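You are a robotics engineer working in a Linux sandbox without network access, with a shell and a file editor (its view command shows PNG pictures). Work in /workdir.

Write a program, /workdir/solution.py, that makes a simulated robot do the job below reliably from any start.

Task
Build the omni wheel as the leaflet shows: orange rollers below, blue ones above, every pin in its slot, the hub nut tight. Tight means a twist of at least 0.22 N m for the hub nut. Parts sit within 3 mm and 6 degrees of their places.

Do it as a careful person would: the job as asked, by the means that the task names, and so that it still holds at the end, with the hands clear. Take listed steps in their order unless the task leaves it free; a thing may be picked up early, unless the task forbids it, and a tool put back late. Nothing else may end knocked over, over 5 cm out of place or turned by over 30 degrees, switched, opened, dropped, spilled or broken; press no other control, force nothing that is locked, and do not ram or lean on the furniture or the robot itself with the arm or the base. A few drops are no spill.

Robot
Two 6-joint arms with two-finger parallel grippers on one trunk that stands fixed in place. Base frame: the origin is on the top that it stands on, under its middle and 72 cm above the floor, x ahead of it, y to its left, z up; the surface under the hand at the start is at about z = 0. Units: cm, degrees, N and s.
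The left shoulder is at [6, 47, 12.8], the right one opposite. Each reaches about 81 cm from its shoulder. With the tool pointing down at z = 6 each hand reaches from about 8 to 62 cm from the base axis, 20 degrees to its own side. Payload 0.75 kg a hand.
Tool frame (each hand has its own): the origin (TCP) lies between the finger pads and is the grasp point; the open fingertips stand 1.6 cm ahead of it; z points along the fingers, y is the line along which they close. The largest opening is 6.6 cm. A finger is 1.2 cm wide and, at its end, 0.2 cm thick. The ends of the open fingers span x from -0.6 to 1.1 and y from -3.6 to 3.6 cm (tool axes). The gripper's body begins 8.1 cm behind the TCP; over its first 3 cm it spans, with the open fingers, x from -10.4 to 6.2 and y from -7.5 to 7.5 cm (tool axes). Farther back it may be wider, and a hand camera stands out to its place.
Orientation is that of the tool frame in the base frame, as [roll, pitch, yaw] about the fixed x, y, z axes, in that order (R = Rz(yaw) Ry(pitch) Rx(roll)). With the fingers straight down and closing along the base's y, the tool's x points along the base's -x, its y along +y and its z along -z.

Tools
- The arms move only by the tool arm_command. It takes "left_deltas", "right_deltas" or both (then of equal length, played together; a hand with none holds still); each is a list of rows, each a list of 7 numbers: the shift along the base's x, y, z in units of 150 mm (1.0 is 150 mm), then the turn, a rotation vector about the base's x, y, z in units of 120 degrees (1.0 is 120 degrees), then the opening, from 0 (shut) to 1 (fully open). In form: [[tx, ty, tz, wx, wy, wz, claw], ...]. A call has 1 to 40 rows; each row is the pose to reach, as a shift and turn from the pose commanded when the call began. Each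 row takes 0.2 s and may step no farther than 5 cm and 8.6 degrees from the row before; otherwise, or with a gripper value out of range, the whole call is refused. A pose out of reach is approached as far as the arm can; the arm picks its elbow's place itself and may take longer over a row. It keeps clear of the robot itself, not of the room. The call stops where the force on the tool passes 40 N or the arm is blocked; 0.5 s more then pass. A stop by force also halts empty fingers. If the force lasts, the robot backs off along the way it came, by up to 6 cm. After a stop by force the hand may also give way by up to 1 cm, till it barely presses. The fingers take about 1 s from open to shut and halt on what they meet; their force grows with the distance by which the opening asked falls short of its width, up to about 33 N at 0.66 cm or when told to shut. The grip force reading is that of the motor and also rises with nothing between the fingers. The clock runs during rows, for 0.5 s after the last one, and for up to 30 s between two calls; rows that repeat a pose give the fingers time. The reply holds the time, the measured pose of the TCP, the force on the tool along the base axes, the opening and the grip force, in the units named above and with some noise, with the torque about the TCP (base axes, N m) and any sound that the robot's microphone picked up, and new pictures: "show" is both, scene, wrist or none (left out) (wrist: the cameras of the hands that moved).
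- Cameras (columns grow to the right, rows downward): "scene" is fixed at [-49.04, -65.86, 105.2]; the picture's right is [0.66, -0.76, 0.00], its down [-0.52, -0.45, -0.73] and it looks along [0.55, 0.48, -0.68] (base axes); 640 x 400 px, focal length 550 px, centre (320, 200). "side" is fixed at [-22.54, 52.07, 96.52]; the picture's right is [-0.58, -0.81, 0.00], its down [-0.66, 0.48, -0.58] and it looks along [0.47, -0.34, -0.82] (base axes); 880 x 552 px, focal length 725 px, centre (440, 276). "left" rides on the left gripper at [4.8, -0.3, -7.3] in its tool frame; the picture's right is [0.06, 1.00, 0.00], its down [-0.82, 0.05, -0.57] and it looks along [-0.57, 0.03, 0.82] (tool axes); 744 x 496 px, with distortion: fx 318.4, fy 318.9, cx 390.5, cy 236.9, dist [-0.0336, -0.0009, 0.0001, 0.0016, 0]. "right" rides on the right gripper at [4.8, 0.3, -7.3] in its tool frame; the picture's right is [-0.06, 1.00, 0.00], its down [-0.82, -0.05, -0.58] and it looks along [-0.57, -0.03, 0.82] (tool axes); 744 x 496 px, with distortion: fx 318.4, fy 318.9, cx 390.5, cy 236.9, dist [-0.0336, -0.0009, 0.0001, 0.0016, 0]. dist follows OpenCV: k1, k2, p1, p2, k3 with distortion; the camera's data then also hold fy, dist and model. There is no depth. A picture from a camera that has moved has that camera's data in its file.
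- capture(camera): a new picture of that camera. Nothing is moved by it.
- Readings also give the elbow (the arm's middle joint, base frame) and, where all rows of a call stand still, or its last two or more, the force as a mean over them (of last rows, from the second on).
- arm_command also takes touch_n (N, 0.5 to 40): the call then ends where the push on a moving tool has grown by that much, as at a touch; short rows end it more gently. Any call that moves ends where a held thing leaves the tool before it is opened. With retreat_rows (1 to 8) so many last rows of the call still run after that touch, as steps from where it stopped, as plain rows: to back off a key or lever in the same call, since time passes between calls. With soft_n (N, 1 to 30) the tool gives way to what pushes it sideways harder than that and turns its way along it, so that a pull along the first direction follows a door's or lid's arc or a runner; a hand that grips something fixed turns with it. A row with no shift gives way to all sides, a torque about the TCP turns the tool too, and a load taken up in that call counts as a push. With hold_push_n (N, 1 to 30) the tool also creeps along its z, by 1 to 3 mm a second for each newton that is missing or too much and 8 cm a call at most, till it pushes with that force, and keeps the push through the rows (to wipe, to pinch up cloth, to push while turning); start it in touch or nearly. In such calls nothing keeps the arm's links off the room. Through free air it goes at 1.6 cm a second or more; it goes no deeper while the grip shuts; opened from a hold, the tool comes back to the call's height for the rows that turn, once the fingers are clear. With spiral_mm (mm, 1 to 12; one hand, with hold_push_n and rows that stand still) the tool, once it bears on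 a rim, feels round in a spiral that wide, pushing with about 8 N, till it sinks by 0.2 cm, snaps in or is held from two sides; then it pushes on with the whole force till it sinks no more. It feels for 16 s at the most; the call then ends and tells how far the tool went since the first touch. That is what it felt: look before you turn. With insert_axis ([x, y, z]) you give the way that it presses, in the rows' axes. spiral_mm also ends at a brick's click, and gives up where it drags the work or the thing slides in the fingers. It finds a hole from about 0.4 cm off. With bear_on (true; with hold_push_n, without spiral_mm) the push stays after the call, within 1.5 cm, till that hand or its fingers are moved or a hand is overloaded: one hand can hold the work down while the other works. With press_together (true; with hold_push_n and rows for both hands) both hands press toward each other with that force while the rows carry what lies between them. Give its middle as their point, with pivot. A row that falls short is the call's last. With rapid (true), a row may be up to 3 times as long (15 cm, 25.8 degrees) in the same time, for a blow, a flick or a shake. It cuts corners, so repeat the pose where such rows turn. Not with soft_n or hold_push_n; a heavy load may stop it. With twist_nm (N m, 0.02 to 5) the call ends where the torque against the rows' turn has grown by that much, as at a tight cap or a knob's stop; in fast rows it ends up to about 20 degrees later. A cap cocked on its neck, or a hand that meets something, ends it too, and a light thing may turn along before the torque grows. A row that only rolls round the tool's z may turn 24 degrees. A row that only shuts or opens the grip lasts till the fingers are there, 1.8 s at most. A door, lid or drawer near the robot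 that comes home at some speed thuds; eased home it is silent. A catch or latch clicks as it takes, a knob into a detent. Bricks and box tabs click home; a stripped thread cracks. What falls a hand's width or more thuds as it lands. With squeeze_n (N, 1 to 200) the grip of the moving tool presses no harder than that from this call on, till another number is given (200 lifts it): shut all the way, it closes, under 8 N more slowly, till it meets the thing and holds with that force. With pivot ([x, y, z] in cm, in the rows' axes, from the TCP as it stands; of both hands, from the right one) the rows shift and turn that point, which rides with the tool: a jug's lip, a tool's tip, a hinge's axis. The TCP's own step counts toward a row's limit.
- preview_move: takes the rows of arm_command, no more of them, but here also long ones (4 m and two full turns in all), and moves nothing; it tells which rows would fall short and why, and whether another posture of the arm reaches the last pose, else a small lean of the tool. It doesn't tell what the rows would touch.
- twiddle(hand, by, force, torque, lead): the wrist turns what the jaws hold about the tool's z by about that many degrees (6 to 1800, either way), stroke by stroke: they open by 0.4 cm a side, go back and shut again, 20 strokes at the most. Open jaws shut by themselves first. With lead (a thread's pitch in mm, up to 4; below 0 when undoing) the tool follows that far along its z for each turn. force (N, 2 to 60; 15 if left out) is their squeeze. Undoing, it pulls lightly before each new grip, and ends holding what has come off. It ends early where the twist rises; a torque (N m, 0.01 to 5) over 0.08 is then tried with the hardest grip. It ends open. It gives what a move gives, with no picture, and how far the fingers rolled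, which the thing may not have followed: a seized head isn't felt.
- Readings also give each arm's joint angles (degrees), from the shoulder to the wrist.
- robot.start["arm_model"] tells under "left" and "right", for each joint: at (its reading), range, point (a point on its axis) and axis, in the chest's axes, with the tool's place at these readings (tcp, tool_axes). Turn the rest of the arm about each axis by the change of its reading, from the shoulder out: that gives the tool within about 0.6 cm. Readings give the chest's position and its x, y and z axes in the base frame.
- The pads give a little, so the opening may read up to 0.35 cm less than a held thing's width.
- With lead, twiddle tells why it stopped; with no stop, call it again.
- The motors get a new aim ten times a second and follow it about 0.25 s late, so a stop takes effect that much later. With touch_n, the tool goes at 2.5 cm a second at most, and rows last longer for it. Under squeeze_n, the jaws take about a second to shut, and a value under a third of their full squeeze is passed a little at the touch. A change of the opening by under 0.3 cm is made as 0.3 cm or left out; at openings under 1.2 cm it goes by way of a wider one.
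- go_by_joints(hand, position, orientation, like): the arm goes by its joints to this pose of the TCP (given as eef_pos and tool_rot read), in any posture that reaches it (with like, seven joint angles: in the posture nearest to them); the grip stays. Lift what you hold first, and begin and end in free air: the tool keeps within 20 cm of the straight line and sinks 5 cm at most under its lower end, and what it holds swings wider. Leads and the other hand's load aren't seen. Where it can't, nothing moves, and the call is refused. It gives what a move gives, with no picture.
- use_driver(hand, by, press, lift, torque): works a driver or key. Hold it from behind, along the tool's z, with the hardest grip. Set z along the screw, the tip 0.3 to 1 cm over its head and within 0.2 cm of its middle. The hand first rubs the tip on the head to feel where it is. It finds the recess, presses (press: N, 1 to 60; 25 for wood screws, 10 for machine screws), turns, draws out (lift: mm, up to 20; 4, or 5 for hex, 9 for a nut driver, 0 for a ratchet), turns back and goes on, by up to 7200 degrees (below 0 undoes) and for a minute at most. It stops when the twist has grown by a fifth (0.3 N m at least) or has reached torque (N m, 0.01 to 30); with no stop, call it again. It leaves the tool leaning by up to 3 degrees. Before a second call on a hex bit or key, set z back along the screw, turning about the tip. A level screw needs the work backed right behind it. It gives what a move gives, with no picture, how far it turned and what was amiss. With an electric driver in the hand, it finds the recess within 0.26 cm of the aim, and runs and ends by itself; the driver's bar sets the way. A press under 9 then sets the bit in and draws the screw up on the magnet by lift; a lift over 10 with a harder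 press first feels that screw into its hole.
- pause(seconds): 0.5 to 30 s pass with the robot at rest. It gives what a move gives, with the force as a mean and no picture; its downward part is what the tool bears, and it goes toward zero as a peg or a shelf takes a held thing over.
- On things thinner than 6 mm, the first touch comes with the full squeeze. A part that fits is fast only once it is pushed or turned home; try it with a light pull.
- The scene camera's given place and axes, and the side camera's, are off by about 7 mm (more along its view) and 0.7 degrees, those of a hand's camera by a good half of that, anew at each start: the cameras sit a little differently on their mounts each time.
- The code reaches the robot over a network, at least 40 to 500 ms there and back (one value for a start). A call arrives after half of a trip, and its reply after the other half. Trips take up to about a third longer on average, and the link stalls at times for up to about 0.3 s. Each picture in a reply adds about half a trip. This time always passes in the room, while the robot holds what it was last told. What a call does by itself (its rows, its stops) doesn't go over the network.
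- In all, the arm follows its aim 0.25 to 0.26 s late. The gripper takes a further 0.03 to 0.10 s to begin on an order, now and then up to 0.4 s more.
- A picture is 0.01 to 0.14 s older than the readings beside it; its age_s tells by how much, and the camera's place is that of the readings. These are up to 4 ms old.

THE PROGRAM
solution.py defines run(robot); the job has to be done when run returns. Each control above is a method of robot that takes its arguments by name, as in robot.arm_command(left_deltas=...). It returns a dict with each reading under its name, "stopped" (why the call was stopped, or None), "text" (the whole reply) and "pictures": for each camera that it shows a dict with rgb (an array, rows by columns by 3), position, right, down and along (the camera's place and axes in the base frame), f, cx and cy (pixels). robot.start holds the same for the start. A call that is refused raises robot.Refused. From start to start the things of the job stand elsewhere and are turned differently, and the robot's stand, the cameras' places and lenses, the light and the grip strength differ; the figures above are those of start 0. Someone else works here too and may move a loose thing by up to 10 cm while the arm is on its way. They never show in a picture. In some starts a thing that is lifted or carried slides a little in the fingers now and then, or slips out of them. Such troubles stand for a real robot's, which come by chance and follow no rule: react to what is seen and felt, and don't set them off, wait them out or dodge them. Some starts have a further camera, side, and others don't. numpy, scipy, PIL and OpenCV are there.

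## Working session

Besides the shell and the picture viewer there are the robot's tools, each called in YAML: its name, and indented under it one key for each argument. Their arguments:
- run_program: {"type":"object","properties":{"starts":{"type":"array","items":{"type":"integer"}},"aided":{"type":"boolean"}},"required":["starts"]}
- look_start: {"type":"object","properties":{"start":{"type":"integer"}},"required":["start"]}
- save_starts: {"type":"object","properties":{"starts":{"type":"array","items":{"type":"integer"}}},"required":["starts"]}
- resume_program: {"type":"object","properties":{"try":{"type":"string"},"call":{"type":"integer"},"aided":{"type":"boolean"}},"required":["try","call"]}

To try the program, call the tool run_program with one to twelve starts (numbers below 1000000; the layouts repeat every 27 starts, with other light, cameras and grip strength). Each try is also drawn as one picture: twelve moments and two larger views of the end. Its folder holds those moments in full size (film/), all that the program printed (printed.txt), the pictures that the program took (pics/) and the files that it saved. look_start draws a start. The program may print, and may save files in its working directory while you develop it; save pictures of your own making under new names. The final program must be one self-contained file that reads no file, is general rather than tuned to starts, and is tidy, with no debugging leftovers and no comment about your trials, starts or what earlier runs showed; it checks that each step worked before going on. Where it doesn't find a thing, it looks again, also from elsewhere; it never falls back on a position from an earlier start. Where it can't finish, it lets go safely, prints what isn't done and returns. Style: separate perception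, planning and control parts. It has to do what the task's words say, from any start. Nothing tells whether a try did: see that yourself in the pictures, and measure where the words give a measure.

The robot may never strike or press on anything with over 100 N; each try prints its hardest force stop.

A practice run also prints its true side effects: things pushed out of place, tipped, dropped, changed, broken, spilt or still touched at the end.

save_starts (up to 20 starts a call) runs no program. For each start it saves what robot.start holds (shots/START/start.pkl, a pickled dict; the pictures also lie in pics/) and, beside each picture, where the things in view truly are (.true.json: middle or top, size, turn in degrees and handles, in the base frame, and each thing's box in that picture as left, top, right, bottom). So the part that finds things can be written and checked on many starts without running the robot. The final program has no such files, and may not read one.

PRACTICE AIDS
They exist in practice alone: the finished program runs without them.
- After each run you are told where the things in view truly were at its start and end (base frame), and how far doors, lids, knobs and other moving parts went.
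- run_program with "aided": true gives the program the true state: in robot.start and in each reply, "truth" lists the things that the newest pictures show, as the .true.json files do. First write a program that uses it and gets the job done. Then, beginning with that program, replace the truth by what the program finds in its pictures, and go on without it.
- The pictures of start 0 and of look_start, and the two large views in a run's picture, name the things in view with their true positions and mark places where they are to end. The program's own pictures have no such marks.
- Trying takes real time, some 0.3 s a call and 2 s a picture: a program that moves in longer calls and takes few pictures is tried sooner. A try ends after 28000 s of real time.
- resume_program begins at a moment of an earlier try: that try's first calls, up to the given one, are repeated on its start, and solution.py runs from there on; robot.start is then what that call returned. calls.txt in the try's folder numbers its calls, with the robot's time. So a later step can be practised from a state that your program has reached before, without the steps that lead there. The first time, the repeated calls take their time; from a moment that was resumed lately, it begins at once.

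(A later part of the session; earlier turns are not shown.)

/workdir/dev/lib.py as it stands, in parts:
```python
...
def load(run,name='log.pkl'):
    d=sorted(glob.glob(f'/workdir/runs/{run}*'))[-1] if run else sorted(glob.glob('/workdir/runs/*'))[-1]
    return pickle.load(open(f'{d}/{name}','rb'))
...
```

```bash
cd /workdir && cat src/35_calib.py src/40_scene.py src/50_plan.py
```

```text
# ============================================================================
# Perception, part 3: calibration of the arms and their cameras
# ============================================================================

def find_mount(view):
    """The camera's pose in the tool frame, from where the fingers show in its picture; None if they don't."""
    bare, outline = copy.copy(view), copy.copy(view.fingers)
    bare.T, bare.blockers, outline.solids = np.eye(4), [], []
    outline.points = apply(inv(view.arm.mount), outline.points)
    outline.tangents = outline.tangents @ view.arm.mount[:3, :3]
    best = Thing("fingers", np.eye(4), outline)
    for guess in np.random.default_rng(0).normal(size=(60, 3)) * 0.45:
        found = fit(bare, best.at(shift(guess)), [1, 1, 1, 0.5, 0.5, 0.5], 16, expected=np.eye(4))
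        best = max(best, found, key=lambda thing: thing.support)
        if best.support > 0.93:
            break
    return view.arm.mount @ inv(best.T) if best.support > 0.7 else None


@dataclass
class Sighting:
    """A part that lies still, as one view has measured it."""
    view: HandView
    part: str
    in_camera: np.ndarray


def calibrate(arms, mounts, sightings, parts):
    """Corrects the arms so that all sightings of a part agree and the parts lie flat.

    mounts holds what the fingers told, and parts each part's rough pose and the doubt in its height
    and tilt. Returns the parts' poses and each sighting's misfit, in standard deviations.
    """
    names = list(parts)

    def unpack(x):
        for k, arm in enumerate(arms):
            arm.correct(x[18 * k:18 * k + 18])
        return {name: parts[name][0] @ from_vector(v) for name, v in zip(names, x[18 * len(arms):].reshape(-1, 6))}

    def misfit(sighting, poses):
        arm = sighting.view.arm
        v = to_vector(inv(poses[sighting.part]) @ arm.tool(sighting.view.q) @ arm.mount @ sighting.in_camera)
        v[5] = wrap(v[5], 60)
        far = max(1.0, norm(sighting.in_camera[:3, 3]) / 24)
        return v / np.r_[[0.04 * far ** 2] * 3, 0.25 * far, 0.25 * far, 0.12 * far]

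    def residuals(x):
        poses = unpack(x)
        out = [np.arcsinh(misfit(sighting, poses) / 2) * 2 for sighting in sightings]
        for arm, mount in zip(arms, mounts):
            out += [arm.errors / Arm.DOUBT, to_vector(arm.mount @ inv(mount)) / (0.06, 0.05, 0.08, 0.6, 0.6, 0.3)]
        out += [v / (5, 5, *parts[name][1], 10) for name, v in zip(names, x[18 * len(arms):].reshape(-1, 6))]
        return np.concatenate(out)

    start = np.r_[np.concatenate([arm.errors for arm in arms]), np.zeros(6 * len(names))]
    poses = unpack(least_squares(residuals, start, method="lm", xtol=1e-4, ftol=1e-4).x)
    return poses, [float(np.abs(misfit(sighting, poses)).max()) for sighting in sightings]


def calibrate_on_parts(scene, views, arms, mounts):
    """Calibrates on the hub and the plates, and places them and the views anew."""
    parts = {thing.kind: thing for thing in scene.loose(HUB, MIDDLE, COVER)}
    sightings = []
    for view, part in itertools.product(views, parts.values()):
        middle = part.T[:3, 3]
        if view.sees(middle[None])[0] and norm(middle - view.eye) < 60:
            found = max(find_outlined(view, part.kind, (), middle[:2] - 14, middle[:2] + 14), key=merit, default=None)
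            if found and found.support > 0.55 and found.count > 250:
                sightings.append(Sighting(view, part.kind, inv(view.T) @ fit(view, found, (2, 2, 2, 9, 9, 9), 4).T))
    rough = {kind: (level(shift(0, 0, 0.15 * (kind == HUB) - part.T[2, 3]) @ part.T), (0.12, 1, 1) if kind == HUB else (0.05, 0.2, 0.2))
             for kind, part in parts.items()}
    poses, misfits = calibrate(arms, mounts, sightings, rough)
    dbg('calibration', [(s.view.arm.side[0], s.part[0], round(m, 1)) for s, m in zip(sightings, misfits)])  #DBG
    for kind, T in poses.items():
        parts[kind].T = T
    for view in views:
        view.place()
# ============================================================================
# Perception, part 4: what lies where
# ============================================================================

ROLLERS = (ORANGE, BLUE)
STOCK = {HUB: 1, MIDDLE: 1, COVER: 1, NUT: 1, ORANGE: 6, BLUE: 6}


def footprints_meet(a, b):
    """Whether two sightings of things are too close together to be of two things."""
    offset = apply(inv(a.T), b.T[:3, 3])
    if a.kind == RACK:
        return abs(offset[0]) < 15 and abs(offset[1]) < 5.5
    return norm(offset[:2]) < (2.0 if a.kind in (*ROLLERS, NUT) else 8.0)


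class Scene:
    """All known things; those of the wheel, from the hub up, move together."""

    def __init__(self):
        self.things, self.wheel = [], []

    def loose(self, *kinds):
        return [thing for thing in self.things if thing.kind in kinds and thing not in self.wheel]

    def fitted(self, *kinds):
        return [thing for thing in self.wheel if thing.kind in kinds]

    def others(self, *things):
        return [thing for thing in self.things if thing not in things]

    def missing(self, kind):
        return STOCK[kind] - sum(thing.kind == kind for thing in self.things)

    def note_leaflet(self, views):
        found = [thing for view in views for thing in find_leaflet(view) if thing.support > 0.45]
        if found:
            self.things = self.others(*self.loose(LEAFLET)) + [max(found, key=merit)]

    def note(self, view, kind):
        """Enters the loose things of a kind that the view shows, and strikes those that have gone."""
        others = self.others(*self.loose(kind))
        if kind in (*ROLLERS, NUT):
            for thing in self.loose(kind):
                in_sight = view.sees(apply(thing.T, thing.shape.corners), self.others(thing)).mean() > 0.9
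                if in_sight and colour_share(view, thing, self.others(thing)) < 0.3:
                    self.things.remove(thing)
            found = find_coloured(view, kind, others)
        else:
            others = self.loose(LEAFLET, *ROLLERS, NUT) + self.wheel
            found = [thing for thing in find_outlined(view, kind, others) if thing.support > 0.5 and thing.count > 200]
        for thing in found:
            self.enter(thing)

    def enter(self, new):
        """Keeps a sighting if it is better than those that it contradicts."""
        alike = (HUB, MIDDLE, COVER) if new.kind in (HUB, MIDDLE, COVER) else (new.kind,)
        rivals = [thing for thing in self.loose(*alike) if footprints_meet(new, thing)
                  or thing.kind == new.kind and STOCK.get(new.kind) == 1]
        if all(merit(new) > merit(thing) if thing.kind == new.kind else new.support > thing.support for thing in rivals):
            self.things = self.others(*rivals) + [new]

    def refit(self, view, part, load=None):
        """Measures a loose part from close by; False if it isn't about where it was."""
        others = self.others(part)
        near = [thing for thing in others if apart(thing.T, part.T) < thing.shape.radius + part.shape.radius]
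        for rack in (thing for thing in near if thing.kind == RACK):
            found = home_in(view, rack, (0.3, 0.3, 0.1, 0.3, 0.3, 1.5), self.others(rack), 0.3)
            rack.T = found.T if found.support > 0.4 and found.count > 60 else rack.T
        spread = (0.8, 0.8, 0.6, 0.1 if part.kind in ROLLERS else 8, 10, 0.1 if part.kind == NUT else 10)
        guesses = [part] + (find_coloured(view, part.kind, others) if part.kind in (*ROLLERS, NUT) else [])
        fits = [home_in(view, guess, spread, others, 0.5) for guess in guesses if apart(guess.T, part.T) < 3]
        best = max(fits, key=merit)
        dbg_fit('refit', view, best, part, others)  #DBG
        if best.support < 0.45 or best.count < 50:
            return False
        part.T = best.T
        return True

    def refit_wheel(self, view, held=(), slack=0.4):
        """Measures the wheel by its uppermost plate; False if it isn't about where it was."""
        top = self.fitted(HUB, MIDDLE, COVER)[-1]
        found = home_in(view, top, (0.5, 0.5, 0.2, 1, 1, 4), [*self.others(top), *held], slack)
        dbg_fit('wheel', view, found, top, [*self.others(top), *held])  #DBG
        if found.support < 0.4 or found.count < 100:
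            return False
        self.move_wheel(found.T @ inv(top.T))
        return True

    def move_wheel(self, motion):
        for thing in self.wheel:
            thing.T = motion @ thing.T


def refit_load(view, load):
    """Measures how a part sits in the fingers (load.T is in the tool frame); False if it doesn't show there."""
    spread = (0.3, 0.3, 0.3, 0.1, 6, 3) if load.kind in ROLLERS else (0.3, 0.3, 0.3, 4, 4, 0.1 if load.kind == NUT else 3)
    found = home_in(view, load.at(view.tool @ load.T), spread, slack=0.4)
    dbg_fit('load', view, found, load.at(view.tool @ load.T), [])  #DBG
    if found.support < 0.35:
        return False
    load.T = inv(view.tool) @ found.T
    return True
# ============================================================================
# Planning, part 1: clearance and routes
# ============================================================================

def robot_fixtures(arms):
    """The camera mast and the arms' bases, with the room that the robot keeps round them."""
    mast, base = Shape(), Shape()
    mast.add_round([(0, 6.2), (4, 6.2), (12, 5)])
    mast.add_round([(0, 4.0), (53, 4.0)], shift(0, 0, 7) @ turn("y", -17.7))
    base.add_round([(0, 11), (4, 11), (24, 9)])
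    return [Thing("mast", np.eye(4), mast)] + [Thing("base", shift(*arm.shoulder[:2], 0), base) for arm in arms]


@functools.cache
def gripper_balls(opening):
    """Balls (x, y, z, radius) in the tool frame that outline the fingers, the body, the camera and the wrist."""
    balls = []
    for back in (0, 0.3, 0.6, 1.0, 1.5, 2.1, 2.8, 3.6, 4.4, 5.2, 6.1, 7.1):
        for x in np.linspace(-0.2 - 0.37 * back, 0.87 + 0.23 * back, 3 + int(back / 1.5)):
            for y in np.linspace(0.08 * back, 0.2 + 0.33 * back + 0.2 * max(back - 5.2, 0), 2 + int(back / 3)):
                balls += [(x, side * (opening / 2 + y), 1.62 - back, 0.07 * back) for side in (-1, 1)]
    balls += [(x, y, -7.2, 1.2) for x in (-2, 0, 2) for y in np.linspace(-1, 1, 9) * (opening / 2 + 3.5)]
    balls += [(x, y, -9.3, 1.9) for x in np.linspace(-9.2, 5, 8) for y in np.linspace(-6.3, 6.3, 7)]
    balls += [(5.6, y, -8, 2.6) for y in (-1, 1)] + [(0, 0, z, 5) for z in (-14, -17, -20)]
    return np.array(balls)


class Planner:
    """Works out where the hands may go among the things of the scene."""

    def __init__(self, arms, scene):
        self.arms, self.scene, self.fixtures = arms, scene, robot_fixtures(arms)

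    def clearance(self, arm, q, opening, load=None, ignore=(), limit=3.0):
        """Least distance from the arm and its load (a thing placed in the tool frame) to anything else."""
        frames = chain(arm.root, q + arm.zeros)
        balls = gripper_balls(round(opening, 1))
        if load:
            balls = np.vstack([balls, np.c_[apply(load.T, load.shape.corners), np.zeros(len(load.shape.corners))]])
        forearm = np.linspace(frames[2][:3, 3], frames[4][:3, 3], 8)
        points, radii = np.vstack([apply(frames[6], balls[:, :3]), forearm]), np.r_[balls[:, 3], [4.5] * 8]
        least = min(limit, (points[:, 2] - radii).min())
        for thing in self.fixtures + self.scene.things:
            near = np.linalg.norm(points - thing.T[:3, 3], axis=1) < thing.shape.radius + radii + least
            if near.any() and thing not in ignore:
                least = min(least, (thing.shape.distances(apply(inv(thing.T), points[near])) - radii[near]).min())
        return least

    def route(self, arm, start, goal, opening, load=None):
        """Joint angles to pass through on a clear way to the goal, or None."""
        ends = [(arm.tool(q), self.clearance(arm, q, opening, load)) for q in (start, goal)]

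        def is_clear(a, b):
            travel = jacobian(chain(arm.root, (a + b) / 2)) @ (b - a)
            for q in np.linspace(a, b, 2 + int(norm(travel[:3]) / 1.5 + norm(travel[3:]) / 8))[1:]:
                needed = min(2.5, *[room - 0.15 + 0.2 * norm(arm.tool(q)[:3, 3] - T[:3, 3]) for T, room in ends])
                if self.clearance(arm, q, opening, load) < needed:
                    return False
            return True

        for vias in self.detours(arm, start, goal):
            if all(is_clear(a, b) for a, b in zip([start, *vias], [*vias, goal])):
                return [*vias, goal]
        return None

    @staticmethod
    def detours(arm, start, goal):
        """Ever higher and wider ways round."""
        def aside(q, height, inward=0.0):
            T = arm.tool(q)
            way = unit((arm.shoulder - T[:3, 3]) * (1, 1, 0))
            for pull in (0, 2, 4, 7, 11, -3, -7):
                moved = arm.joints(shift(way * (inward + pull) + (0, 0, max(height - T[2, 3], 0))) @ T)
                if moved is not None and abs(moved[5] - q[5]) < 90:
                    return moved
            return q

        yield []
        middle = (start + goal) / 2
        for height in (10, 13, 17, 22, 28):
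            yield [aside(middle, height)]
            yield [aside(start, height), aside(goal, height)]
            for inward in (6, -6, 12):
                yield [aside(start, height), aside(middle, height, inward), aside(goal, height)]
                yield [aside(start, height, inward), aside(goal, height, inward)]
        rng = np.random.default_rng(0)
        for _ in range(150):
            height = rng.uniform(10, 28)
            wandering = np.clip(middle + rng.normal(size=6) * (20, 10, 15, 10, 10, 60), JOINT_LOW, JOINT_HIGH)
            yield [aside(q, height, rng.normal(0, 4)) for q in (start, wandering, goal)]
```

```bash
cd /workdir && cat src/55_grasp.py src/60_hand.py
```

```text
# ============================================================================
# Planning, part 2: viewpoints, holds and who carries what
# ============================================================================

def looking(eye, target, camera_side):
    """Tool pose that has the camera at the eye and the target in the part of its picture that the fingers leave free."""
    z = unit(np.subtract(target, eye, dtype=float))
    x = unit(camera_side - z * np.dot(camera_side, z))
    return pose(np.c_[x, np.cross(z, x), z], eye) @ turn("y", 13) @ shift(-4.8, 0, 7.3)


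def viewpoint(planner, arm, target, height, bearing=0.0, offset=(0.0, 0.0), load=None):
    """Joint angles for a look at a point of the table, or None.

    The eye is at the height, and at the offset (towards the shoulder, and across) from the point; the bearing turns the hand.
    """
    target = np.r_[target[:2], 0.0]
    inward = unit((arm.shoulder - target) * (1, 1, 0))
    across = np.cross((0, 0, np.sign(arm.shoulder[1])), inward)
    for pull in range(0, 30, 2):
        for ahead in (0, 4, 8, -4):
            eye = target + inward * (offset[0] + pull) + across * offset[1] + (ahead, 0, height)
            turned = apply(turn("z", bearing * np.sign(arm.shoulder[1]) * (1 - pull / 50)), inward)
            q = arm.joints(looking(eye, target, turned))
            if q is not None and strain(q) < 3 and planner.clearance(arm, q, FULL_OPENING, load) > 2.5:
                return q
    return None


def strain(q):
    """Grows as joints near their ends, where a move could no longer be corrected."""
    room = np.minimum(q - JOINT_LOW, JOINT_HIGH - q)
    return float(np.sum(np.clip(1 - room / (10, 10, 20, 15, 12, 25), 0, 1) ** 2) * 8) + (100 if room.min() < 2.5 else 0)


@dataclass
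class Hold:
    """A way to hold a part."""
    T: np.ndarray     # the part's pose in the tool frame
    width: float
    cost: float
    fits: bool        # whether the part can go into the wheel from this hold


def holds(kind):
    def hold(lean, depth, yaw, height, width, cost=0.0, fits=True):
        T = shift(0.33, 0, 1.62 - depth) @ turn("y", 180 + lean) @ turn("z", yaw) @ shift(0, 0, -height)
        return Hold(T, width, cost + (lean / 15) ** 2, fits)

    leans = (0, 10, -10, 19, -19, 27, -27)
    if kind in ROLLERS:
        return ([hold(lean, 0.6, 0, 0, 2 * ROLLER_RADIUS) for lean in leans]
                + [hold(lean, 0.5, 90, 0, 2 * PIN_END, 6, False) for lean in leans])
    if kind == MIDDLE:
        return [hold(lean, 0.55, 90, 3.55, BOSS_WIDTH) for lean in leans]
    if kind == COVER:
        return [hold(lean, 0.55, 0, 1.5, 2 * RING_RADIUS) for lean in leans]
    return [hold(lean, 0.55, 0, 0.95, 2 * NUT_RADIUS, fits=lean == 0) for lean in leans]


def symmetries(kind):
    """Turns of a part that leave it as it is."""
    if kind in ROLLERS:
        return [turn("z", flip) @ turn("x", roll) for flip in (0, 180) for roll in range(-30, 31, 5)]
    return [turn("z", yaw) for yaw in range(0, 360, 15 if kind == NUT else 60)]


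@dataclass
class Stance:
    """The tool's pose at a part's place: part @ turned @ inv(hold)."""
    T: np.ndarray
    turned: np.ndarray
    cost: float


LOOK_BACK, LIFT, SPARE_TO_TAKE, SPARE_TO_LEAVE = 4.5, 3.5, 1.2, 0.7


def backed(T, distance):
    return T @ shift(0, 0, -distance)


def best_stance(planner, arm, part, hold, spare, lift, near=None):
    """How the arm best has the part at its place in this hold, with the fingers opened by spare; None if it can't.

    The tool must be able to back off along itself, and to rise by the lift.
    """
    options = []
    for turned in symmetries(part.kind):
        T = part.T @ turned @ inv(hold.T)
        q = arm.joints(T) if T[2, 2] < -0.8 else None
        if q is not None:
            change = 0 if near is None else norm(rotvec(inv(near) @ T)) / 10
            options.append((strain(q) + (tilt(T) / 15) ** 2 + abs(q[5]) / 200 + change, T, turned, q))
    best = Stance(None, None, 40.0)
    opening = min(hold.width + spare, FULL_OPENING)
    for cost, T, turned, q in sorted(options, key=lambda option: option[0]):
        ways = [(q, opening), *[(arm.joints(backed(T, d)), opening) for d in (1.5, 3, LOOK_BACK)],
                *[(arm.joints(raised(T, h)), hold.width) for h in (lift / 2, lift)]]
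        if cost >= best.cost:
            break
        if any(way is None for way, _ in ways):
            continue
        cost += max(strain(way) for way, _ in ways) / 2
        room = 0.6
        for way, width in ways:
            if cost + 30 * (0.6 - room) ** 2 < best.cost and room > 0.05:
                room = planner.clearance(arm, way, width, ignore=[part], limit=room)
        cost += 30 * (0.6 - room) ** 2
        if room > 0.05 and cost < best.cost:
            best = Stance(T, turned, cost)
    return best if best.T is not None else None


@dataclass
class Seat:
    """A part's place on a plate of the wheel; it is lowered there from the entry height."""
    kind: str
    plate: Thing
    offset: np.ndarray
    entry: float

    @property
    def part(self):
        return Thing(self.kind, self.plate.T @ self.offset)

    def error(self, T):
        """Shift and turn of a part at T from this place, in the place's axes, by the nearest symmetry."""
        E = inv(self.part.T) @ T
        if self.kind in ROLLERS:
            axis = E[:3, 0] * np.sign(E[0, 0])
            return np.r_[E[:3, 3], 0, -math.degrees(math.asin(axis[2])), heading(axis)]
        yaw = heading(E[:3, 0])
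        return np.r_[E[:3, 3], rotvec(E @ turn("z", -yaw))[:2], 0 if self.kind == NUT else wrap(yaw, 60)]


def free_seats(scene, kind):
    plate = scene.fitted(HUB, MIDDLE, COVER)[-1]
    if kind in ROLLERS:
        phase, top = (0, HUB_TOP) if kind == ORANGE else (30, MIDDLE_TOP)
        slots = [turn("z", phase + 60 * k) @ shift(SLOT_RADIUS, 0, top - SLOT_DEPTH) @ turn("z", 90) for k in range(6)]
        seats = [Seat(kind, plate, slot, 1.6) for slot in slots]
    else:
        height, entry = {MIDDLE: (HUB_TOP, 6.7), COVER: (MIDDLE_TOP, 4.0), NUT: (COVER_TOP, 1.9)}[kind]
        seats = [Seat(kind, plate, shift(0, 0, height), entry)]
    return [seat for seat in seats if all(apart(seat.part.T, thing.T) > 2 for thing in scene.fitted(kind))]


@dataclass
class Carry:
    """One arm takes a part to its seat or, without a seat, to a spot from which it can go on."""
    part: Thing
    arm: Arm
    hold: Hold
    cost: float
    seat: Seat = None
    spot: np.ndarray = None


def plan_carry(planner, parts, seats):
    """The next carry that gets one of the parts to a seat or nearer to it; None if there is none."""
    ways = [(arm, hold) for arm in planner.arms for hold in holds(parts[0].kind)]

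    def costs(part, spare, lift, fitting):
        stances = [best_stance(planner, arm, part, hold, spare, lift) if hold.fits or not fitting else None for arm, hold in ways]
        return np.array([stance.cost if stance else 1e3 for stance in stances])

    taking = np.array([costs(part, SPARE_TO_TAKE, LIFT, False) + [hold.cost for _, hold in ways] for part in parts])
    fitting = np.array([costs(seat.part, SPARE_TO_LEAVE, seat.entry + 1, True) for seat in seats])
    direct = taking[:, None] + fitting[None]
    pairs = zip(*linear_sum_assignment(np.minimum(direct.min(2), 30)))
    i, j = min(pairs, key=lambda pair: direct[pair].min())
    k = direct[i, j].argmin()
    best = Carry(parts[i], *ways[k], direct[i, j, k], seat=seats[j]) if direct[i, j, k] < 1e3 else None
    if best and best.cost < 14:
        return best
    i = taking.min(1).argmin() if best is None else i
    for spot in free_spots(planner, parts[i])[:40]:
        there = parts[i].at(spot)
        leaving = costs(there, SPARE_TO_TAKE, LIFT, False)
        first, second = taking[i] + leaving, leaving + fitting.min(0) + [hold.cost for _, hold in ways]
        cost = first.min() + second.min() + 8
        if cost < (best.cost if best else 1e3):
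            best = Carry(parts[i], *ways[first.argmin()], cost, spot=spot)
        if second.min() < 5 and first.min() < taking[i].min() + 3:
            break
    return best


def free_spots(planner, part, around=(24.0, 0.0), spacing=3.0):
    """Poses in which the part could lie clear of everything, the nearest to a point first."""
    reach = np.linalg.norm(part.shape.corners[:, :2], axis=1).max()
    points = np.array([(x, y, 1.0) for x in np.arange(8, 50, spacing) for y in np.arange(-57, 58, spacing)])
    for thing in planner.fixtures + planner.scene.others(part):
        spare = 4.0 if thing in planner.scene.wheel else 1.8
        points = points[thing.shape.distances(apply(inv(thing.T), points)) > reach + spare]
    height = ROLLER_RADIUS if part.kind in ROLLERS else 0.0
    points = sorted(points, key=lambda p: norm(p[:2] - around))
    return [shift(x, y, height) @ turn("z", yaw) for x, y, _ in points for yaw in ((90, 0) if part.kind in ROLLERS else (0,))]
# ============================================================================
# Control, part 1: one arm with its hand
# ============================================================================

HOP = np.array([-0.4, -0.9, -0.5, -0.4, 1.4, -0.4])   # exact moves all come in from this side of their goal


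class Setback(Exception):
    """A step didn't work out; it may be tried again."""


def read_joints(reply, side, root):
    """Joint readings in this program's convention, sharpened by the finer reading of the tool's place."""
    mirror = -1 if side == "left" else 1
    q = np.delete(reply[f"{side}_joint angles"], 2) * (mirror, 1, 1, mirror, 1, mirror)
    frames = chain(root, q)
    J = jacobian(frames)[:3]
    return q + J.T @ np.linalg.solve(J @ J.T + 0.2 * np.eye(3), reply[f"{side}_eef_pos"] - frames[6][:3, 3])


class Hand:
    """Moves an arm by its joints. Each joint is led by as much as friction and weight hold it back."""

    def __init__(self, robot, arm):
        self.robot, self.arm, self.side = robot, arm, arm.side
        self.claw, self.load = 1.0, None   # the load is a thing placed in the tool frame
        self.note(robot.start)
        self.lose_aim()

    @property
    def T(self):
        return self.arm.tool(self.q)

    def note(self, reply):
        self.reply = reply
        self.q = read_joints(reply, self.side, self.arm.given_root)
        self.opening = float(reply[f"{self.side}_opening"])

    def lose_aim(self):
        """After the robot has set its own aim: guess it, and learn the rest from the next free move."""
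        self.way, self.trim, self.trim_known = np.zeros(6), np.zeros(6), False
        self.aim = self.command(self.q + self.lead(self.q, self.way))

    def lead(self, q, way):
        reach = math.hypot(*(chain(self.arm.given_root, q)[4][:2, 3] - self.arm.shoulder[:2])) - 40
        sag = np.array([0, 1.06 + 0.034 * reach, 0.33, 0, 0, 0])
        play = np.array([0.1, 1.0 + 0.018 * reach, 0.33, 0.1, 0.15, 0.1])
        return way * play - sag

    def command(self, q):
        return shift(self.trim[:3]) @ chain(self.arm.given_root, q)[6] @ from_vector(np.r_[0, 0, 0, self.trim[3:]])

    def send(self, poses, **options):
        """Plays the commanded poses, in as many rows and calls as they need; False if the robot stopped."""
        steps, last = [], self.aim
        for T in poses:
            n = math.ceil(max(norm(T[:3, 3] - last[:3, 3]) / 4.6, norm(rotvec(inv(last) @ T)) / 8.0, 1))
            steps += [between(last, T, k / n) for k in range(1, n + 1)]
            last = T
        while steps:
            rows = []
            for T in steps[:40]:
                swing = rotvec(T @ inv(self.aim))
                if norm(swing) > 160:
                    break
                rows.append([*((T[:3, 3] - self.aim[:3, 3]) / 15), *(swing / 120), self.claw])
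            self.note(self.robot.arm_command(**{f"{self.side}_deltas": np.array(rows).tolist()}, **options))
            self.aim, steps = steps[len(rows) - 1], steps[len(rows):]
            if self.reply["stopped"]:
                self.lose_aim()
                return False
        return True

    def follow(self, path, pace=4.0, free=True, **options):
        """Goes through the joint angles of the path; pace is in cm a row. A free move touches nothing."""
        aims, last = [], self.q
        for q in path:
            change = jacobian(chain(self.arm.given_root, (last + q) / 2)) @ (q - last)
            n = math.ceil(max(norm(change[:3]) / pace, norm(change[3:]) / min(7.5, 4 * pace), 1))
            self.way = np.where(np.abs(q - last) > (0.15, 0.1, 0.1, 0.25, 0.25, 0.25), np.sign(q - last), self.way)
            if pace < 2:
                aims.append(last + self.lead(last, 0.8 * self.way))
            steps = [last + (q - last) * k / n for k in range(1, n + 1)]
            aims += [step + self.lead(step, self.way) for step in steps]
            last = q
        aims += [aims[-1], last + self.lead(last, 0.3 * self.way)]
        if not self.send([self.command(aim) for aim in aims], **options):
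            return False
        if free:
            self.learn_trim(last)
        return True

    def learn_trim(self, goal):
        wanted, reached = (chain(self.arm.given_root, q)[6] for q in (goal, self.q))
        miss = np.r_[wanted[:3, 3] - reached[:3, 3], rotvec(inv(reached) @ wanted)]
        large = norm(miss[:3]) > 0.6 or norm(miss[3:]) > 1.5
        self.trim += miss * (1.0 if large or not self.trim_known else 0.4)
        self.trim_known = not large

    def move(self, *poses, pace=1.0, free=False, **options):
        """Goes straight through nearby poses of the tool."""
        path = [self.arm.joints(T) for T in poses]
        if any(q is None for q in path):
            raise Setback("a pose is out of reach")
        return self.follow(path, pace, free, **options)

    def settle(self, T, tolerance=0.08):
        """Comes to a pose in free air as exactly as the joints' friction allows."""
        q = self.arm.joints(T)
        if q is None:
            raise Setback("a pose is out of reach")
        for _ in range(4):
            self.follow([q + HOP, q], 1.0)
            if apart(self.T, T) < tolerance and abs(self.T[2, 3] - T[2, 3]) < 0.25:
                break
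            tolerance *= 1.2

    def set_fingers(self, opening, **options):
        self.claw = min(opening / FULL_OPENING, 1.0)
        self.send([self.aim], **options)

    def look(self):
        picture = self.robot.capture(camera=self.side)["pictures"][self.side]
        return HandView(picture, self.arm, self.q, self.opening)
```

```bash
cd /workdir && cat src/70_crew.py src/80_build.py; for f in dev/dbg.py dev/lib.py dev/mfit.py dev/t24.py dev/x_roll.py dev/x_parts.py dev/build.sh; do echo "#### $f"; cat $f; done
```

```text
# ============================================================================
# Control, part 2: both hands at the table; looking round, taking and putting down
# ============================================================================

# Points of the table's left half to look at, with the eye's place (the right half is its mirror image).
SURVEY = [((9, 24), (16, 26)), ((28, 20), (22, 23)), ((48, 21), (27, 24))]
FURTHER = [((30, 3), (27, 10)), ((12, 7), (19, 12)), ((30, 50), (26, 44)), ((55, 38), (35, 38)), ((46, 6), (32, 14)),
           ((20, 30), (26, 32)), ((38, 28), (33, 30))]
HUB_LOOKS = [(-80, (9, 6)), (60, (12, -4)), (0, (3, 9)), (150, (7, 2))]


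class Crew:
    def __init__(self, robot):
        self.hands = []
        for side in ("left", "right"):
            shoulder = np.add(robot.start["chest position"], robot.start["arm_model"][side]["point"][1])
            tool = chain(shift(shoulder), read_joints(robot.start, side, shift(shoulder)))[6]
            self.hands.append(Hand(robot, Arm(side, shoulder, inv(tool) @ View(robot.start["pictures"][side]).T)))
        self.scene = Scene()
        self.planner = Planner([hand.arm for hand in self.hands], self.scene)

    def hand_of(self, arm):
        return next(hand for hand in self.hands if hand.arm is arm)

    def travel(self, hand, goal, opening=None):
        """Goes to the joint angles by a clear way, with the other hand out of it."""
        for other in self.hands:
            if other is not hand:
                self.park(other)
        self.go(hand, goal, opening)

    def go(self, hand, goal, opening=None):
        for _ in range(3):
            path = None if goal is None else self.planner.route(hand.arm, hand.q, goal, max(opening or 0, hand.opening), hand.load)
            if path is None:
                raise Setback("there is no clear way")
            hand.claw = hand.claw if opening is None else min(opening / FULL_OPENING, 1.0)
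            went = hand.follow(path)
            dbg('  go', hand.side, len(path), went, hand.T[:3, 3], 'miss', hand.T[:3, 3] - hand.arm.tool(goal)[:3, 3], hand.reply['stopped'])  #DBG
            self.check_load(hand)
            if went and hand.trim_known:
                return
        raise Setback("the arm didn't get where it was sent")

    def park(self, hand):
        T = shift(26, hand.arm.shoulder[1], 22) @ turn("z", 180 * round(hand.q[5] / 400)) @ DOWN
        if apart(hand.T, T) > 8:
            self.go(hand, hand.arm.joints(T))

    @staticmethod
    def check_load(hand):
        if hand.load and hand.opening < 1.2:
            kind, hand.load = hand.load.kind, None
            raise Setback(f"the {kind} slipped out of the fingers")

    # ---- looking ----

    def look_at(self, hand, target, height, bearing=0.0, offset=(0.0, 0.0)):
        self.travel(hand, viewpoint(self.planner, hand.arm, target, height, bearing, offset, hand.load))
        return hand.look()

    def overview(self, hand, target, eye):
        mirror = (1, np.sign(hand.arm.shoulder[1]))
        T = looking((*np.multiply(eye, mirror), 41), (*np.multiply(target, mirror), 0), np.array([-1.0, 0, 0]))
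        self.travel(hand, hand.arm.joints(T), FULL_OPENING)
        return hand.look()

    def survey(self):
        """Calibrates both arms on the hub and finds everything on the table."""
        scene, views, mounts = self.scene, [], []
        for hand in self.hands:
            views += [self.overview(hand, *spot) for spot in SURVEY]
            mount = next((m for view in views[-len(SURVEY):] if (m := find_mount(view)) is not None), hand.arm.given_mount)
            hand.arm.correct(np.r_[np.zeros(12), to_vector(inv(hand.arm.given_mount) @ mount)])
            mounts.append(mount)
        for view in views:
            view.place()
        scene.note_leaflet(views[len(SURVEY) - 1::len(SURVEY)])
        for view, kind in itertools.product(views, (HUB, COVER, MIDDLE)):
            scene.note(view, kind)
        self.search(HUB)
        close = [self.look_at(hand, scene.loose(HUB)[0].T[:3, 3], 25, *look) for hand in self.hands[::-1] for look in HUB_LOOKS]
        calibrate_on_parts(scene, views + close, self.planner.arms, mounts)
        scene.wheel = scene.loose(HUB)
        scene.note_leaflet(views[len(SURVEY) - 1::len(SURVEY)])
        for kind, view in itertools.product((*ROLLERS, NUT), views + close):
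            scene.note(view, kind)
        for view in views:
            scene.note(view, RACK)
        dbg_scene(self, views + close)  #DBG

    def search(self, kind, near=None):
        """Looks round, beginning near a point, until a loose part of the kind is known."""
        spots = [(hand, *spot) for spots in (SURVEY, FURTHER) for hand in self.hands for spot in spots]
        if near is not None:
            spots.sort(key=lambda spot: norm(np.multiply(spot[1], (1, np.sign(spot[0].arm.shoulder[1]))) - near[:2]))
        for spot in spots:
            if self.scene.loose(kind):
                return
            self.scene.note(self.overview(*spot), kind)
        if not self.scene.loose(kind):
            raise Setback(f"no {kind} is to be seen")

    # ---- taking and putting down ----

    def take(self, hand, part, hold):
        """Looks at a part from close by, grips it and lifts it."""
        def stance(near=None):
            found = best_stance(self.planner, hand.arm, part, hold, SPARE_TO_TAKE, LIFT, near)
            if found is None:
                raise Setback(f"the {part.kind} can't be taken as planned")
            return found.T

        T = stance()
        for _ in range(4):
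            self.travel(hand, hand.arm.joints(backed(T, LOOK_BACK)), hold.width + SPARE_TO_TAKE)
            if not self.scene.refit(hand.look(), part):
                self.scene.things.remove(part)
                raise Setback(f"the {part.kind} isn't where it was", part)
            before, T = T, stance(T)
            if norm(T[:3, 3] - before[:3, 3]) < 1.2 and norm(rotvec(inv(before) @ T)) < 12:
                break
        hand.settle(backed(T, 2.2), 0.15)
        hand.move(T, pace=0.7)
        dbg('  at grip', to_vector(inv(T) @ hand.T), 'tilt', tilt(T))  #DBG
        if norm(hand.T[:3, 3] - T[:3, 3]) < 0.45:
            hand.set_fingers(0)
        dbg('  gripped', hand.opening, hand.reply[hand.side + '_grasp_force'], to_vector(inv(T) @ hand.T))  #DBG
        if not -0.45 < hand.opening - hold.width < 0.2:
            self.let_go(hand, hold.width + SPARE_TO_TAKE)
            raise Setback(f"the fingers didn't get hold of the {part.kind}")
        self.scene.things.remove(part)
        hand.load = part.at(inv(hand.T) @ T @ hold.T)
        hand.move(raised(T, LIFT / 2), raised(T, LIFT), pace=1.5)
        self.check_load(hand)

    def let_go(self, hand, opening):
        """Opens the fingers and backs off along them; returns the part that they held, as it lies now."""
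        T, load = hand.T, hand.load
        hand.set_fingers(opening)
        hand.load = None
        hand.move(*[backed(T, d) for d in (1.5, 3, LOOK_BACK) if hand.arm.joints(backed(T, d)) is not None], pace=1.5)
        if load:
            self.scene.things.append(load.at(T @ load.T))
            return self.scene.things[-1]

    def put_down(self, hand, spots):
        """Lays the load on the table, on the first of the spots that the hand can get to."""
        refit_load(hand.look(), hand.load)
        for spot in spots:
            stance = best_stance(self.planner, hand.arm, hand.load.at(spot), held(hand), SPARE_TO_TAKE, LIFT)
            if stance and stance.cost < 12:
                self.travel(hand, hand.arm.joints(raised(stance.T, LIFT)))
                hand.move(raised(stance.T, 1), raised(stance.T, -0.05), pace=0.7)
                self.let_go(hand, hand.opening + SPARE_TO_TAKE)
                return
        raise Setback("there is no room to put a part down")


def held(hand):
    return Hold(hand.load.T, hand.opening + 0.1, 0.0, True)
# ============================================================================
# Control, part 3: building the wheel
# ============================================================================

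class Builder(Crew):
    def add(self, kind):
        """Fetches and fits parts of a kind till the wheel has them all."""
        setbacks, near = 0, None
        while len(self.scene.fitted(kind)) < STOCK[kind]:
            try:
                self.search(kind, near)
                carry = plan_carry(self.planner, self.scene.loose(kind), free_seats(self.scene, kind))
                if carry is None:
                    raise Setback(f"no hand can take the {kind}")
                dbg('CARRY', kind, carry.part.T[:3, 3], carry.arm.side, 'lean', tilt(carry.hold.T), 'cost', carry.cost, 'seat' if carry.seat else carry.spot[:3, 3], carry.seat and carry.seat.part.T[:3, 3])  #DBG
                dbg_scene(self)  #DBG
                hand = self.hand_of(carry.arm)
                self.take(hand, carry.part, carry.hold)
                if carry.seat is None:
                    self.put_down(hand, [carry.spot, *free_spots(self.planner, carry.part, carry.spot[:2, 3])])
                else:
                    self.seat_roller(hand, carry.seat)
            except Setback as setback:
                dbg('SETBACK', setback.args[0])  #DBG
                setbacks += 1
                if setbacks > 3:
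                    raise
                for hand in self.hands:
                    if hand.load:
                        self.put_down(hand, free_spots(self.planner, hand.load, hand.T[:2, 3]))

    def measure(self, hand):
        """Measures the load and the wheel in one picture."""
        view = hand.look()
        if not refit_load(view, hand.load):
            raise Setback(f"the {hand.load.kind} doesn't show in the fingers")
        if not self.scene.refit_wheel(view, [hand.load.at(view.tool @ hand.load.T)]):
            raise Setback("the wheel isn't where it was")

    def stance_at(self, hand, seat, near=None):
        stance = best_stance(self.planner, hand.arm, seat.part, held(hand), SPARE_TO_LEAVE, seat.entry + 1, near)
        if stance is None:
            raise Setback(f"the {seat.kind} can't be fitted as it is held")
        return stance.T

    def seat_roller(self, hand, seat):
        T = self.stance_at(hand, seat)
        self.travel(hand, hand.arm.joints(raised(T, seat.entry + 1)))
        self.measure(hand)
        for _ in range(4):
            T = self.stance_at(hand, seat, T)
            hand.settle(raised(T, seat.entry))
            self.measure(hand)
            error = seat.error(hand.T @ hand.load.T)
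            dbg('  hover error', error, 'tilt', tilt(T))  #DBG
            if norm(error[:2]) > 0.13 or norm(error[3:]) > 2.5:
                continue
            T = self.stance_at(hand, seat, T)
            hand.move(raised(T, -0.15), pace=0.5)
            self.measure(hand)
            error = seat.error(hand.T @ hand.load.T)
            dbg('  down error', error)  #DBG
            if error[2] < 0.22 and norm(error[:2]) < 0.3 and norm(error[3:]) < 7:
                roller = self.let_go(hand, hand.opening + 0.1 + SPARE_TO_LEAVE)
                view = hand.look()
                self.scene.refit_wheel(view)
                self.scene.refit(view, roller)
                dbg('  RESULT', seat.error(roller.T))  #DBG
                roller.T = seat.part.T
                self.scene.wheel.append(roller)
                return
            hand.move(raised(hand.T, seat.entry))
        raise Setback("the roller doesn't go into its slots")
#### dev/dbg.py
import pickle, time, io
np.set_printoptions(suppress=True,linewidth=220,precision=2)
DBG=dict(robot=None,fits=[],t0=time.time(),calls=0,save=True,scenes=[])
def dbg(*a):
    if a[0]=="  go" and a[3] and norm(a[6])<0.45: return
    r=DBG['robot']
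    print(f"[{DBG['calls']} {DBG.get('time',0):.0f}]",*[round(float(x),2) if isinstance(x,float) else x for x in a])
def pack_view(v):
    return dict(jpg=cv2.imencode('.jpg',v.rgb,[cv2.IMWRITE_JPEG_QUALITY,97,cv2.IMWRITE_JPEG_SAMPLING_FACTOR,cv2.IMWRITE_JPEG_SAMPLING_FACTOR_444])[1],f=v.f,centre=v.centre,dist=v.dist,T=v.T,q=v.q,opening=v.opening,side=v.arm.side,tool=v.tool,shoulder=v.arm.shoulder,mount=v.arm.given_mount,errors=v.arm.errors)
def dbg_fit(tag,view,found,prior,others):
    if not hasattr(view,'packed'): view.packed=pack_view(view)
    e=to_vector(inv(prior.T)@found.T)
    dbg(f"   #{len(DBG['fits'])}",tag,found.kind[:6],f"sup {found.support:.2f} n {found.count} moved",e)
    DBG['fits'].append(dict(tag=tag,view=view.packed,kind=found.kind,T=found.T,prior=prior.T,support=found.support,count=found.count,others=[(o.kind,o.T) for o in others],truth=DBG.get('truth'),call=DBG['calls']))
def dbg_state(crew):
    return dict(things=[(t.kind,t.T,t.support,t.count) for t in crew.scene.things],wheel=[crew.scene.things.index(t) for t in crew.scene.wheel],call=DBG['calls'],
        hands=[dict(side=h.side,shoulder=h.arm.shoulder,mount=h.arm.given_mount,errors=h.arm.errors,aim=h.aim,trim=h.trim.copy(),way=h.way,claw=h.claw,trim_known=h.trim_known,q=h.q,load=h.load and (h.load.kind,h.load.T)) for h in crew.hands])
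def dbg_scene(crew,views=()):
    DBG['scenes'].append(dict(dbg_state(crew),views=[pack_view(v) for v in views]))
    if views: dbg('scene',{k[:3]:len(crew.scene.loose(k)) for k in SHAPES})
def dbg_save(): pickle.dump(dict(fits=DBG['fits'],scenes=DBG['scenes'],truth0=DBG.get('truth0')),open('log.pkl','wb'))
class Spy:
    def __init__(self,robot): self._r=robot; self.start=robot.start; self.Refused=robot.Refused; DBG['robot']=robot; DBG['truth0']=robot.start.get('truth')
    def __getattr__(self,name):
        f=getattr(self._r,name)
        def g(**k):
            r=f(**k); DBG['calls']+=1
            if 'time_s' in r: DBG['time']=r['time_s']
            if r.get('truth'): DBG['truth']=r['truth']
            if r.get('stopped'): dbg('   STOPPED',name,r['stopped'])
            return r
        return g
#### dev/lib.py
import glob, pickle, sys, os, json, time
sys.path.insert(0,'/workdir/dev')
from mont import montage
_src=''.join(open(f).read()+'\n\n' for f in sorted(glob.glob('/workdir/src/[0-9]*.py'))+['/workdir/dev/dbg.py'])
open('/workdir/tmp/_all.py','w').write(_src)
exec(compile(_src,'/workdir/tmp/_all.py','exec'))
np.set_printoptions(suppress=True,linewidth=200,precision=2)
def overlay(view,items,scale=3,gam=0.7,crop=True,flip=True,pad=15,occl=True):
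    im=(255*(view.rgb[...,::-1]/255.)**gam).astype(np.uint8)
    im=cv2.resize(im,None,fx=scale,fy=scale,interpolation=cv2.INTER_CUBIC); allp=[]
    for k,it in enumerate(items):
        shape,T=it.shape,it.T; others=[o for o in items if o is not it] if occl else ()
        p,t=visible_edges(view,shape,T,others)
        if not len(p): continue
        uv=(view.pixels(apply(T,p))[0]+0.5)*scale-0.5; allp.append(uv)
        for u in uv: cv2.circle(im,(int(u[0]*16),int(u[1]*16)),int(16*max(0.6,scale/3)),[(0,0,255),(0,255,0),(255,0,255),(255,255,0)][k%4],-1,cv2.LINE_AA,4)
    if crop and allp:
        a=np.vstack(allp); lo=np.maximum(a.min(0)-pad*scale,0).astype(int); hi=(a.max(0)+pad*scale).astype(int)
        im=im[lo[1]:hi[1],lo[0]:hi[0]]
    return np.ascontiguousarray(im[::-1,::-1] if flip else im)
def load(run,name='log.pkl'):
    d=sorted(glob.glob(f'/workdir/runs/{run}*'))[-1] if run else sorted(glob.glob('/workdir/runs/*'))[-1]
    return pickle.load(open(f'{d}/{name}','rb'))
def load8(run):
    d=pickle.load(open(f'/workdir/runs/{run}/log.pkl','rb')); arms={}; V=[]
    for l in d['log']:
        if l['name']=='scene': v=View(l['pic'])
        else:
            arms.setdefault(l['side'],Arm(l['side'],l['shoulder'],l['mount'])); v=HandView(l['pic'],arms[l['side']],l['q'],l['opening'])
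        v.name=l['name']; V.append(v)
    return arms,V,d['truth']
def tpose(t): return shift(*t['centre'][:2],t['foot_top_z'][0])@turn('z',t['yaw'])
def cal8(run):
    arms,V,truth=load8(run)
    for a,e in zip(arms.values(),pickle.load(open('/workdir/tmp/cal008.pkl','rb'))[run]): a.correct(e)
    for v in V:
        if v.name!='scene': v.place()
    return arms,V,truth
def flat_img(v,frame,low,high,scale):
    x,y=(np.arange(a,b,1/scale) for a,b in zip(low,high)); g=apply(frame,np.stack(np.meshgrid(x,y,[0.]),-1).reshape(-1,3))
    im=v.sample(v.rgb,v.pixels(g)[0]).reshape(len(y),len(x),3)[...,::-1].copy(); return im

def unpack_view(d,arm=None):
    if arm is None: arm=Arm(d['side'],d['shoulder'],d['mount']); arm.correct(d['errors'])
    T=d['T']; pic=dict(rgb=cv2.imdecode(d['jpg'],1),f=d['f'][0],fy=d['f'][1],cx=d['centre'][0],cy=d['centre'][1],dist=d['dist'],right=T[:3,0],down=T[:3,1],along=T[:3,2],position=T[:3,3])
    return HandView(pic,arm,d['q'],d['opening'])
def unpack_scene(d):
    sc=Scene(); sc.things=[Thing(k,T,None,s,c) for k,T,s,c in d['things']]; sc.wheel=[sc.things[i] for i in d['wheel']]; arms=[]
    for h in d['hands']: a=Arm(h['side'],h['shoulder'],h['mount']); a.correct(h['errors']); arms.append(a)
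    return sc,arms
def show_fits(run,idx,out='/workdir/tmp/a.png',cols=3,scale=1.0,crop=False,prior=False):
    L=load(run) if isinstance(run,str) else run; ims=[]; labs=[]
    for i in idx:
        f=L['fits'][i]; v=unpack_view(f['view']); v.blockers+=[Thing(k,T) for k,T in f['others']]
        ims.append(overlay(v,[Thing(f['kind'],f['T'])]+([Thing(f['kind'],f['prior'])] if prior else []),scale,crop=crop,occl=False)); labs.append(f"#{i} {f['tag']} {f['support']:.2f}")
    montage(ims,cols,out,1.0,labs)
#### dev/mfit.py
from lib import *
from scipy.spatial import cKDTree
def groups(kind):
    G=[]
    for run in sorted(glob.glob('/workdir/runs/012*')):
        O=[o for o in pickle.load(open(run+'/parts.pkl','rb')) if o[0]==kind]
        G.append([O[0][1],[unpack_view(o[2]) for o in O]])
    return G
def mfit(G,make,P,free,iters=8,spread=(1,1,1,5,5,5),verbose=True):
    P=dict(P); D=[[np.zeros(6) for v in V] for T,V in G]
    for it in range(iters):
        sh=make(**P); shp=[make(**{**P,k:P[k]+0.01}) for k in free]
        nv=sum(len(V) for T,V in G); n=len(free)+6*len(G)+6*nv; H=np.zeros((n,n)); g=np.zeros(n); iv=0; sup=[]
        win=[6,4,3][min(it//2,2)]; sig=[2,1.2,0.8][min(it//2,2)]
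        for gi,(T0,V) in enumerate(G):
            o=len(free)+6*gi; H[o:o+6,o:o+6]+=np.diag(1/np.square(spread))
            for vi,v in enumerate(V):
                T=T0@from_vector(D[gi][vi]); ov=len(free)+6*len(G)+6*iv; iv+=1
                W=np.diag(1/np.square([.03,.03,.03,.15,.15,.1])); H[ov:ov+6,ov:ov+6]+=W; g[ov:ov+6]-=W@D[gi][vi]
                p,t=visible_edges(v,sh,T)
                if len(p)<10: continue
                uv,nr=edge_normals(v,T,p,t); off,st=edge_candidates(v,uv,nr,win)
                w=st*np.exp(-.5*(off/sig)**2); w/=w.sum(1,keepdims=True)+.15
                sup.append((np.minimum(st*2,1)*np.exp(-.5*(off/.9)**2)).max(1).mean())
                Jp=np.stack([((v.pixels(apply(T@from_vector(e),p))[0]-uv)*nr).sum(1)*100 for e in np.eye(6)*.01],1)
                J=np.zeros((len(p),n)); J[:,o:o+6]=Jp; J[:,ov:ov+6]=Jp
                for k,s2 in enumerate(shp):
                    p2,t2=s2.edges(apply(inv(T),v.eye)); d,i=cKDTree(np.c_[p2,0.1*np.abs(t2)]).query(np.c_[p,0.1*np.abs(t)])
                    q=p2[i]+t2[i]*((p-p2[i])*t2[i]).sum(1,keepdims=True)
                    J[:,k]=np.clip(((v.pixels(apply(T,q))[0]-uv)*nr).sum(1)*100,-50,50)
                H+=(J.T*w.sum(1))@J*.15/sig**2; g+=J.T@(w*off).sum(1)*.15/sig**2
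        H[:len(free),:len(free)]+=np.eye(len(free))/0.05**2
        x=np.linalg.solve(H,g)
        for k,name in enumerate(free): P[name]+=x[k]
        iv=0
        for gi in range(len(G)):
            G[gi][0]=G[gi][0]@from_vector(x[len(free)+6*gi:][:6])
            for vi in range(len(G[gi][1])): D[gi][vi]+=x[len(free)+6*len(G)+6*iv:][:6]; iv+=1
        if verbose and it%4==3: print(it,round(np.mean(sup),3),{k:round(float(P[k]),3) for k in free})
    return P,D
def defaults(f):
    import inspect; return {k:v.default for k,v in inspect.signature(f).parameters.items()}
#### dev/t24.py
from mfit import *
G=groups(ORANGE)+groups(BLUE)
for g in G:
    g[0]=home_in(g[1][0],Thing(ORANGE,g[0]),(.5,.5,.1,.1,1,10)).T
P=defaults(make_roller)
P,D=mfit(G,make_roller,P,[],4)
P,D=mfit(G,make_roller,P,['r0','r1','r2','x2','r3','x3','pin','pinl'],16)
ims=[]
for T,V in G:
    print(T[:3,3],np.degrees(np.arcsin(T[2,0])))
    for v in V[:4]: ims.append(overlay(v,[Thing(ORANGE,T,make_roller(**P))],3,pad=8))
montage(ims,4,'/workdir/tmp/a.png')
#### dev/x_roll.py
def run(robot):
    robot=Spy(robot)
    try:
        crew=Builder(robot); crew.survey(); crew.add(ORANGE); dbg_scene(crew)
        dbg('real',time.time()-DBG['t0'])
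    finally: dbg_save()
#### dev/x_parts.py
def run(robot):
    robot=Spy(robot); rng=np.random.default_rng(1)
    try:
        crew=Builder(robot); crew.survey(); sc=crew.scene; OUT=[]
        def nearest(kind,p): return min(sc.loose(kind),key=lambda t:norm(t.T[:2,3]-p))
        L,R=crew.hands
        for h,th,dist,zc in ((L,nearest(ORANGE,(25,8)),11,0),(L,nearest(BLUE,(26,0)),11,0),(L,sc.loose(MIDDLE)[0],15,3),(R,sc.loose(COVER)[0],14,1),(R,sc.loose(NUT)[0],12,1),(R,sc.wheel[0],15,5)):
            n=0; c=th.T[:3,3]+(0,0,zc)
            for it in range(3000):
                T=shift(c)@turn('z',rng.uniform(0,360))@turn('x',rng.uniform(-30,30))@turn('y',rng.uniform(-30,30))@DOWN@shift(-rng.uniform(0,3),0,-(dist-7.3)-rng.uniform(0,3))
                q=h.arm.joints(T)
                if q is None or strain(q)>2 or crew.planner.clearance(h.arm,q,6.6)<1.0: continue
                try: crew.travel(h,q)
                except Setback: continue
                OUT.append((th.kind,th.T,pack_view(h.look()))); n+=1
                if n==8: break
        pickle.dump(OUT,open('parts.pkl','wb'))
    finally: dbg_save()
#### dev/build.sh
#!/bin/bash
# usage: build.sh [dev files, comma separated] -> solution.py ; without any: the final program
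cd /workdir
python3 - "$1" <<'PY'
import glob,sys
dev=sys.argv[1]
files=sorted(glob.glob('src/[0-9]*.py'))+(['dev/dbg.py']+dev.split(',') if dev else [])
text='\n\n\n'.join(open(f).read().strip('\n') for f in files)+'\n'
if not dev: text=''.join(l for l in text.splitlines(True) if not l.rstrip().endswith('#DBG'))
open('solution.py','w').write(text)
PY
python3 -c "import ast;ast.parse(open('/workdir/solution.py').read())"
```

View /workdir/start0/pics/000_side.png

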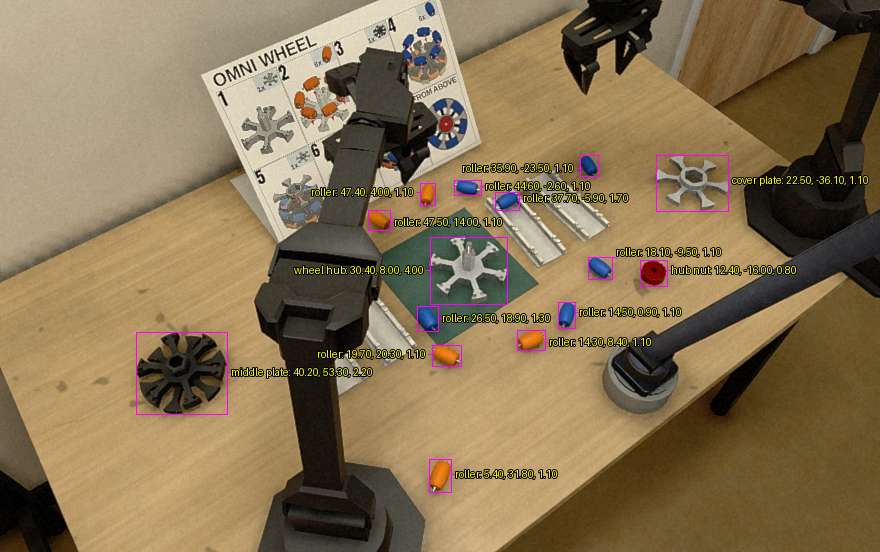

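```bash
cd /workdir && ls runs | tail -30; cat runs/012_start39/printed.txt | tail -20; ls runs/011_start0; ls shots | head -50; python3 -c "
import json;d=json.load(open('shots/0/pics/000_side.true.json')) if 0 else None
import glob;print(glob.glob('shots/0/*'),glob.glob('shots/0/pics/*'))"
```

```text
003_start0
004_start0
005_start0
006_start0
006_start2
006_start7
007_start0
007_start2
008_start1
008_start11
008_start12
008_start13
008_start17
008_start24
008_start4
008_start9
009_start0
010_start0
010_start12
011_start0
011_start12
012_start39
012_start4
[31 76] calibration [('l', 'm', 0.8), ('l', 'm', 0.5), ('l', 'h', 0.8), ('r', 'c', 1.1), ('r', 'h', 0.5), ('r', 'h', 0.3), ('r', 'h', 0.4), ('r', 'h', 0.1), ('r', 'h', 0.6), ('l', 'c', 1.2), ('l', 'h', 0.4), ('l', 'h', 0.5), ('l', 'h', 0.5), ('l', 'h', 1.0)]
[31 76] scene {'hub': 1, 'mid': 1, 'cov': 1, 'ora': 6, 'blu': 6, 'rac': 4, 'lea': 1}
calls.txt
film
film.png
log.pkl
pics
printed.txt
solution.py
0
1
10
11
12
13
14
15
16
17
18
19
2
20
21
22
23
24
25
26
27
3
4
5
6
7
8
9
['shots/0/start.pkl', 'shots/0/pics'] ['shots/0/pics/000_scene.png', 'shots/0/pics/000_left.json', 'shots/0/pics/000_left.png', 'shots/0/pics/000_side.true.json', 'shots/0/pics/000_scene.json', 'shots/0/pics/000_scene.true.json', 'shots/0/pics/000_right.true.json', 'shots/0/pics/000_right.png', 'shots/0/pics/000_left.true.json', 'shots/0/pics/000_side.json', 'shots/0/pics/000_right.json', 'shots/0/pics/000_side.png']
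```

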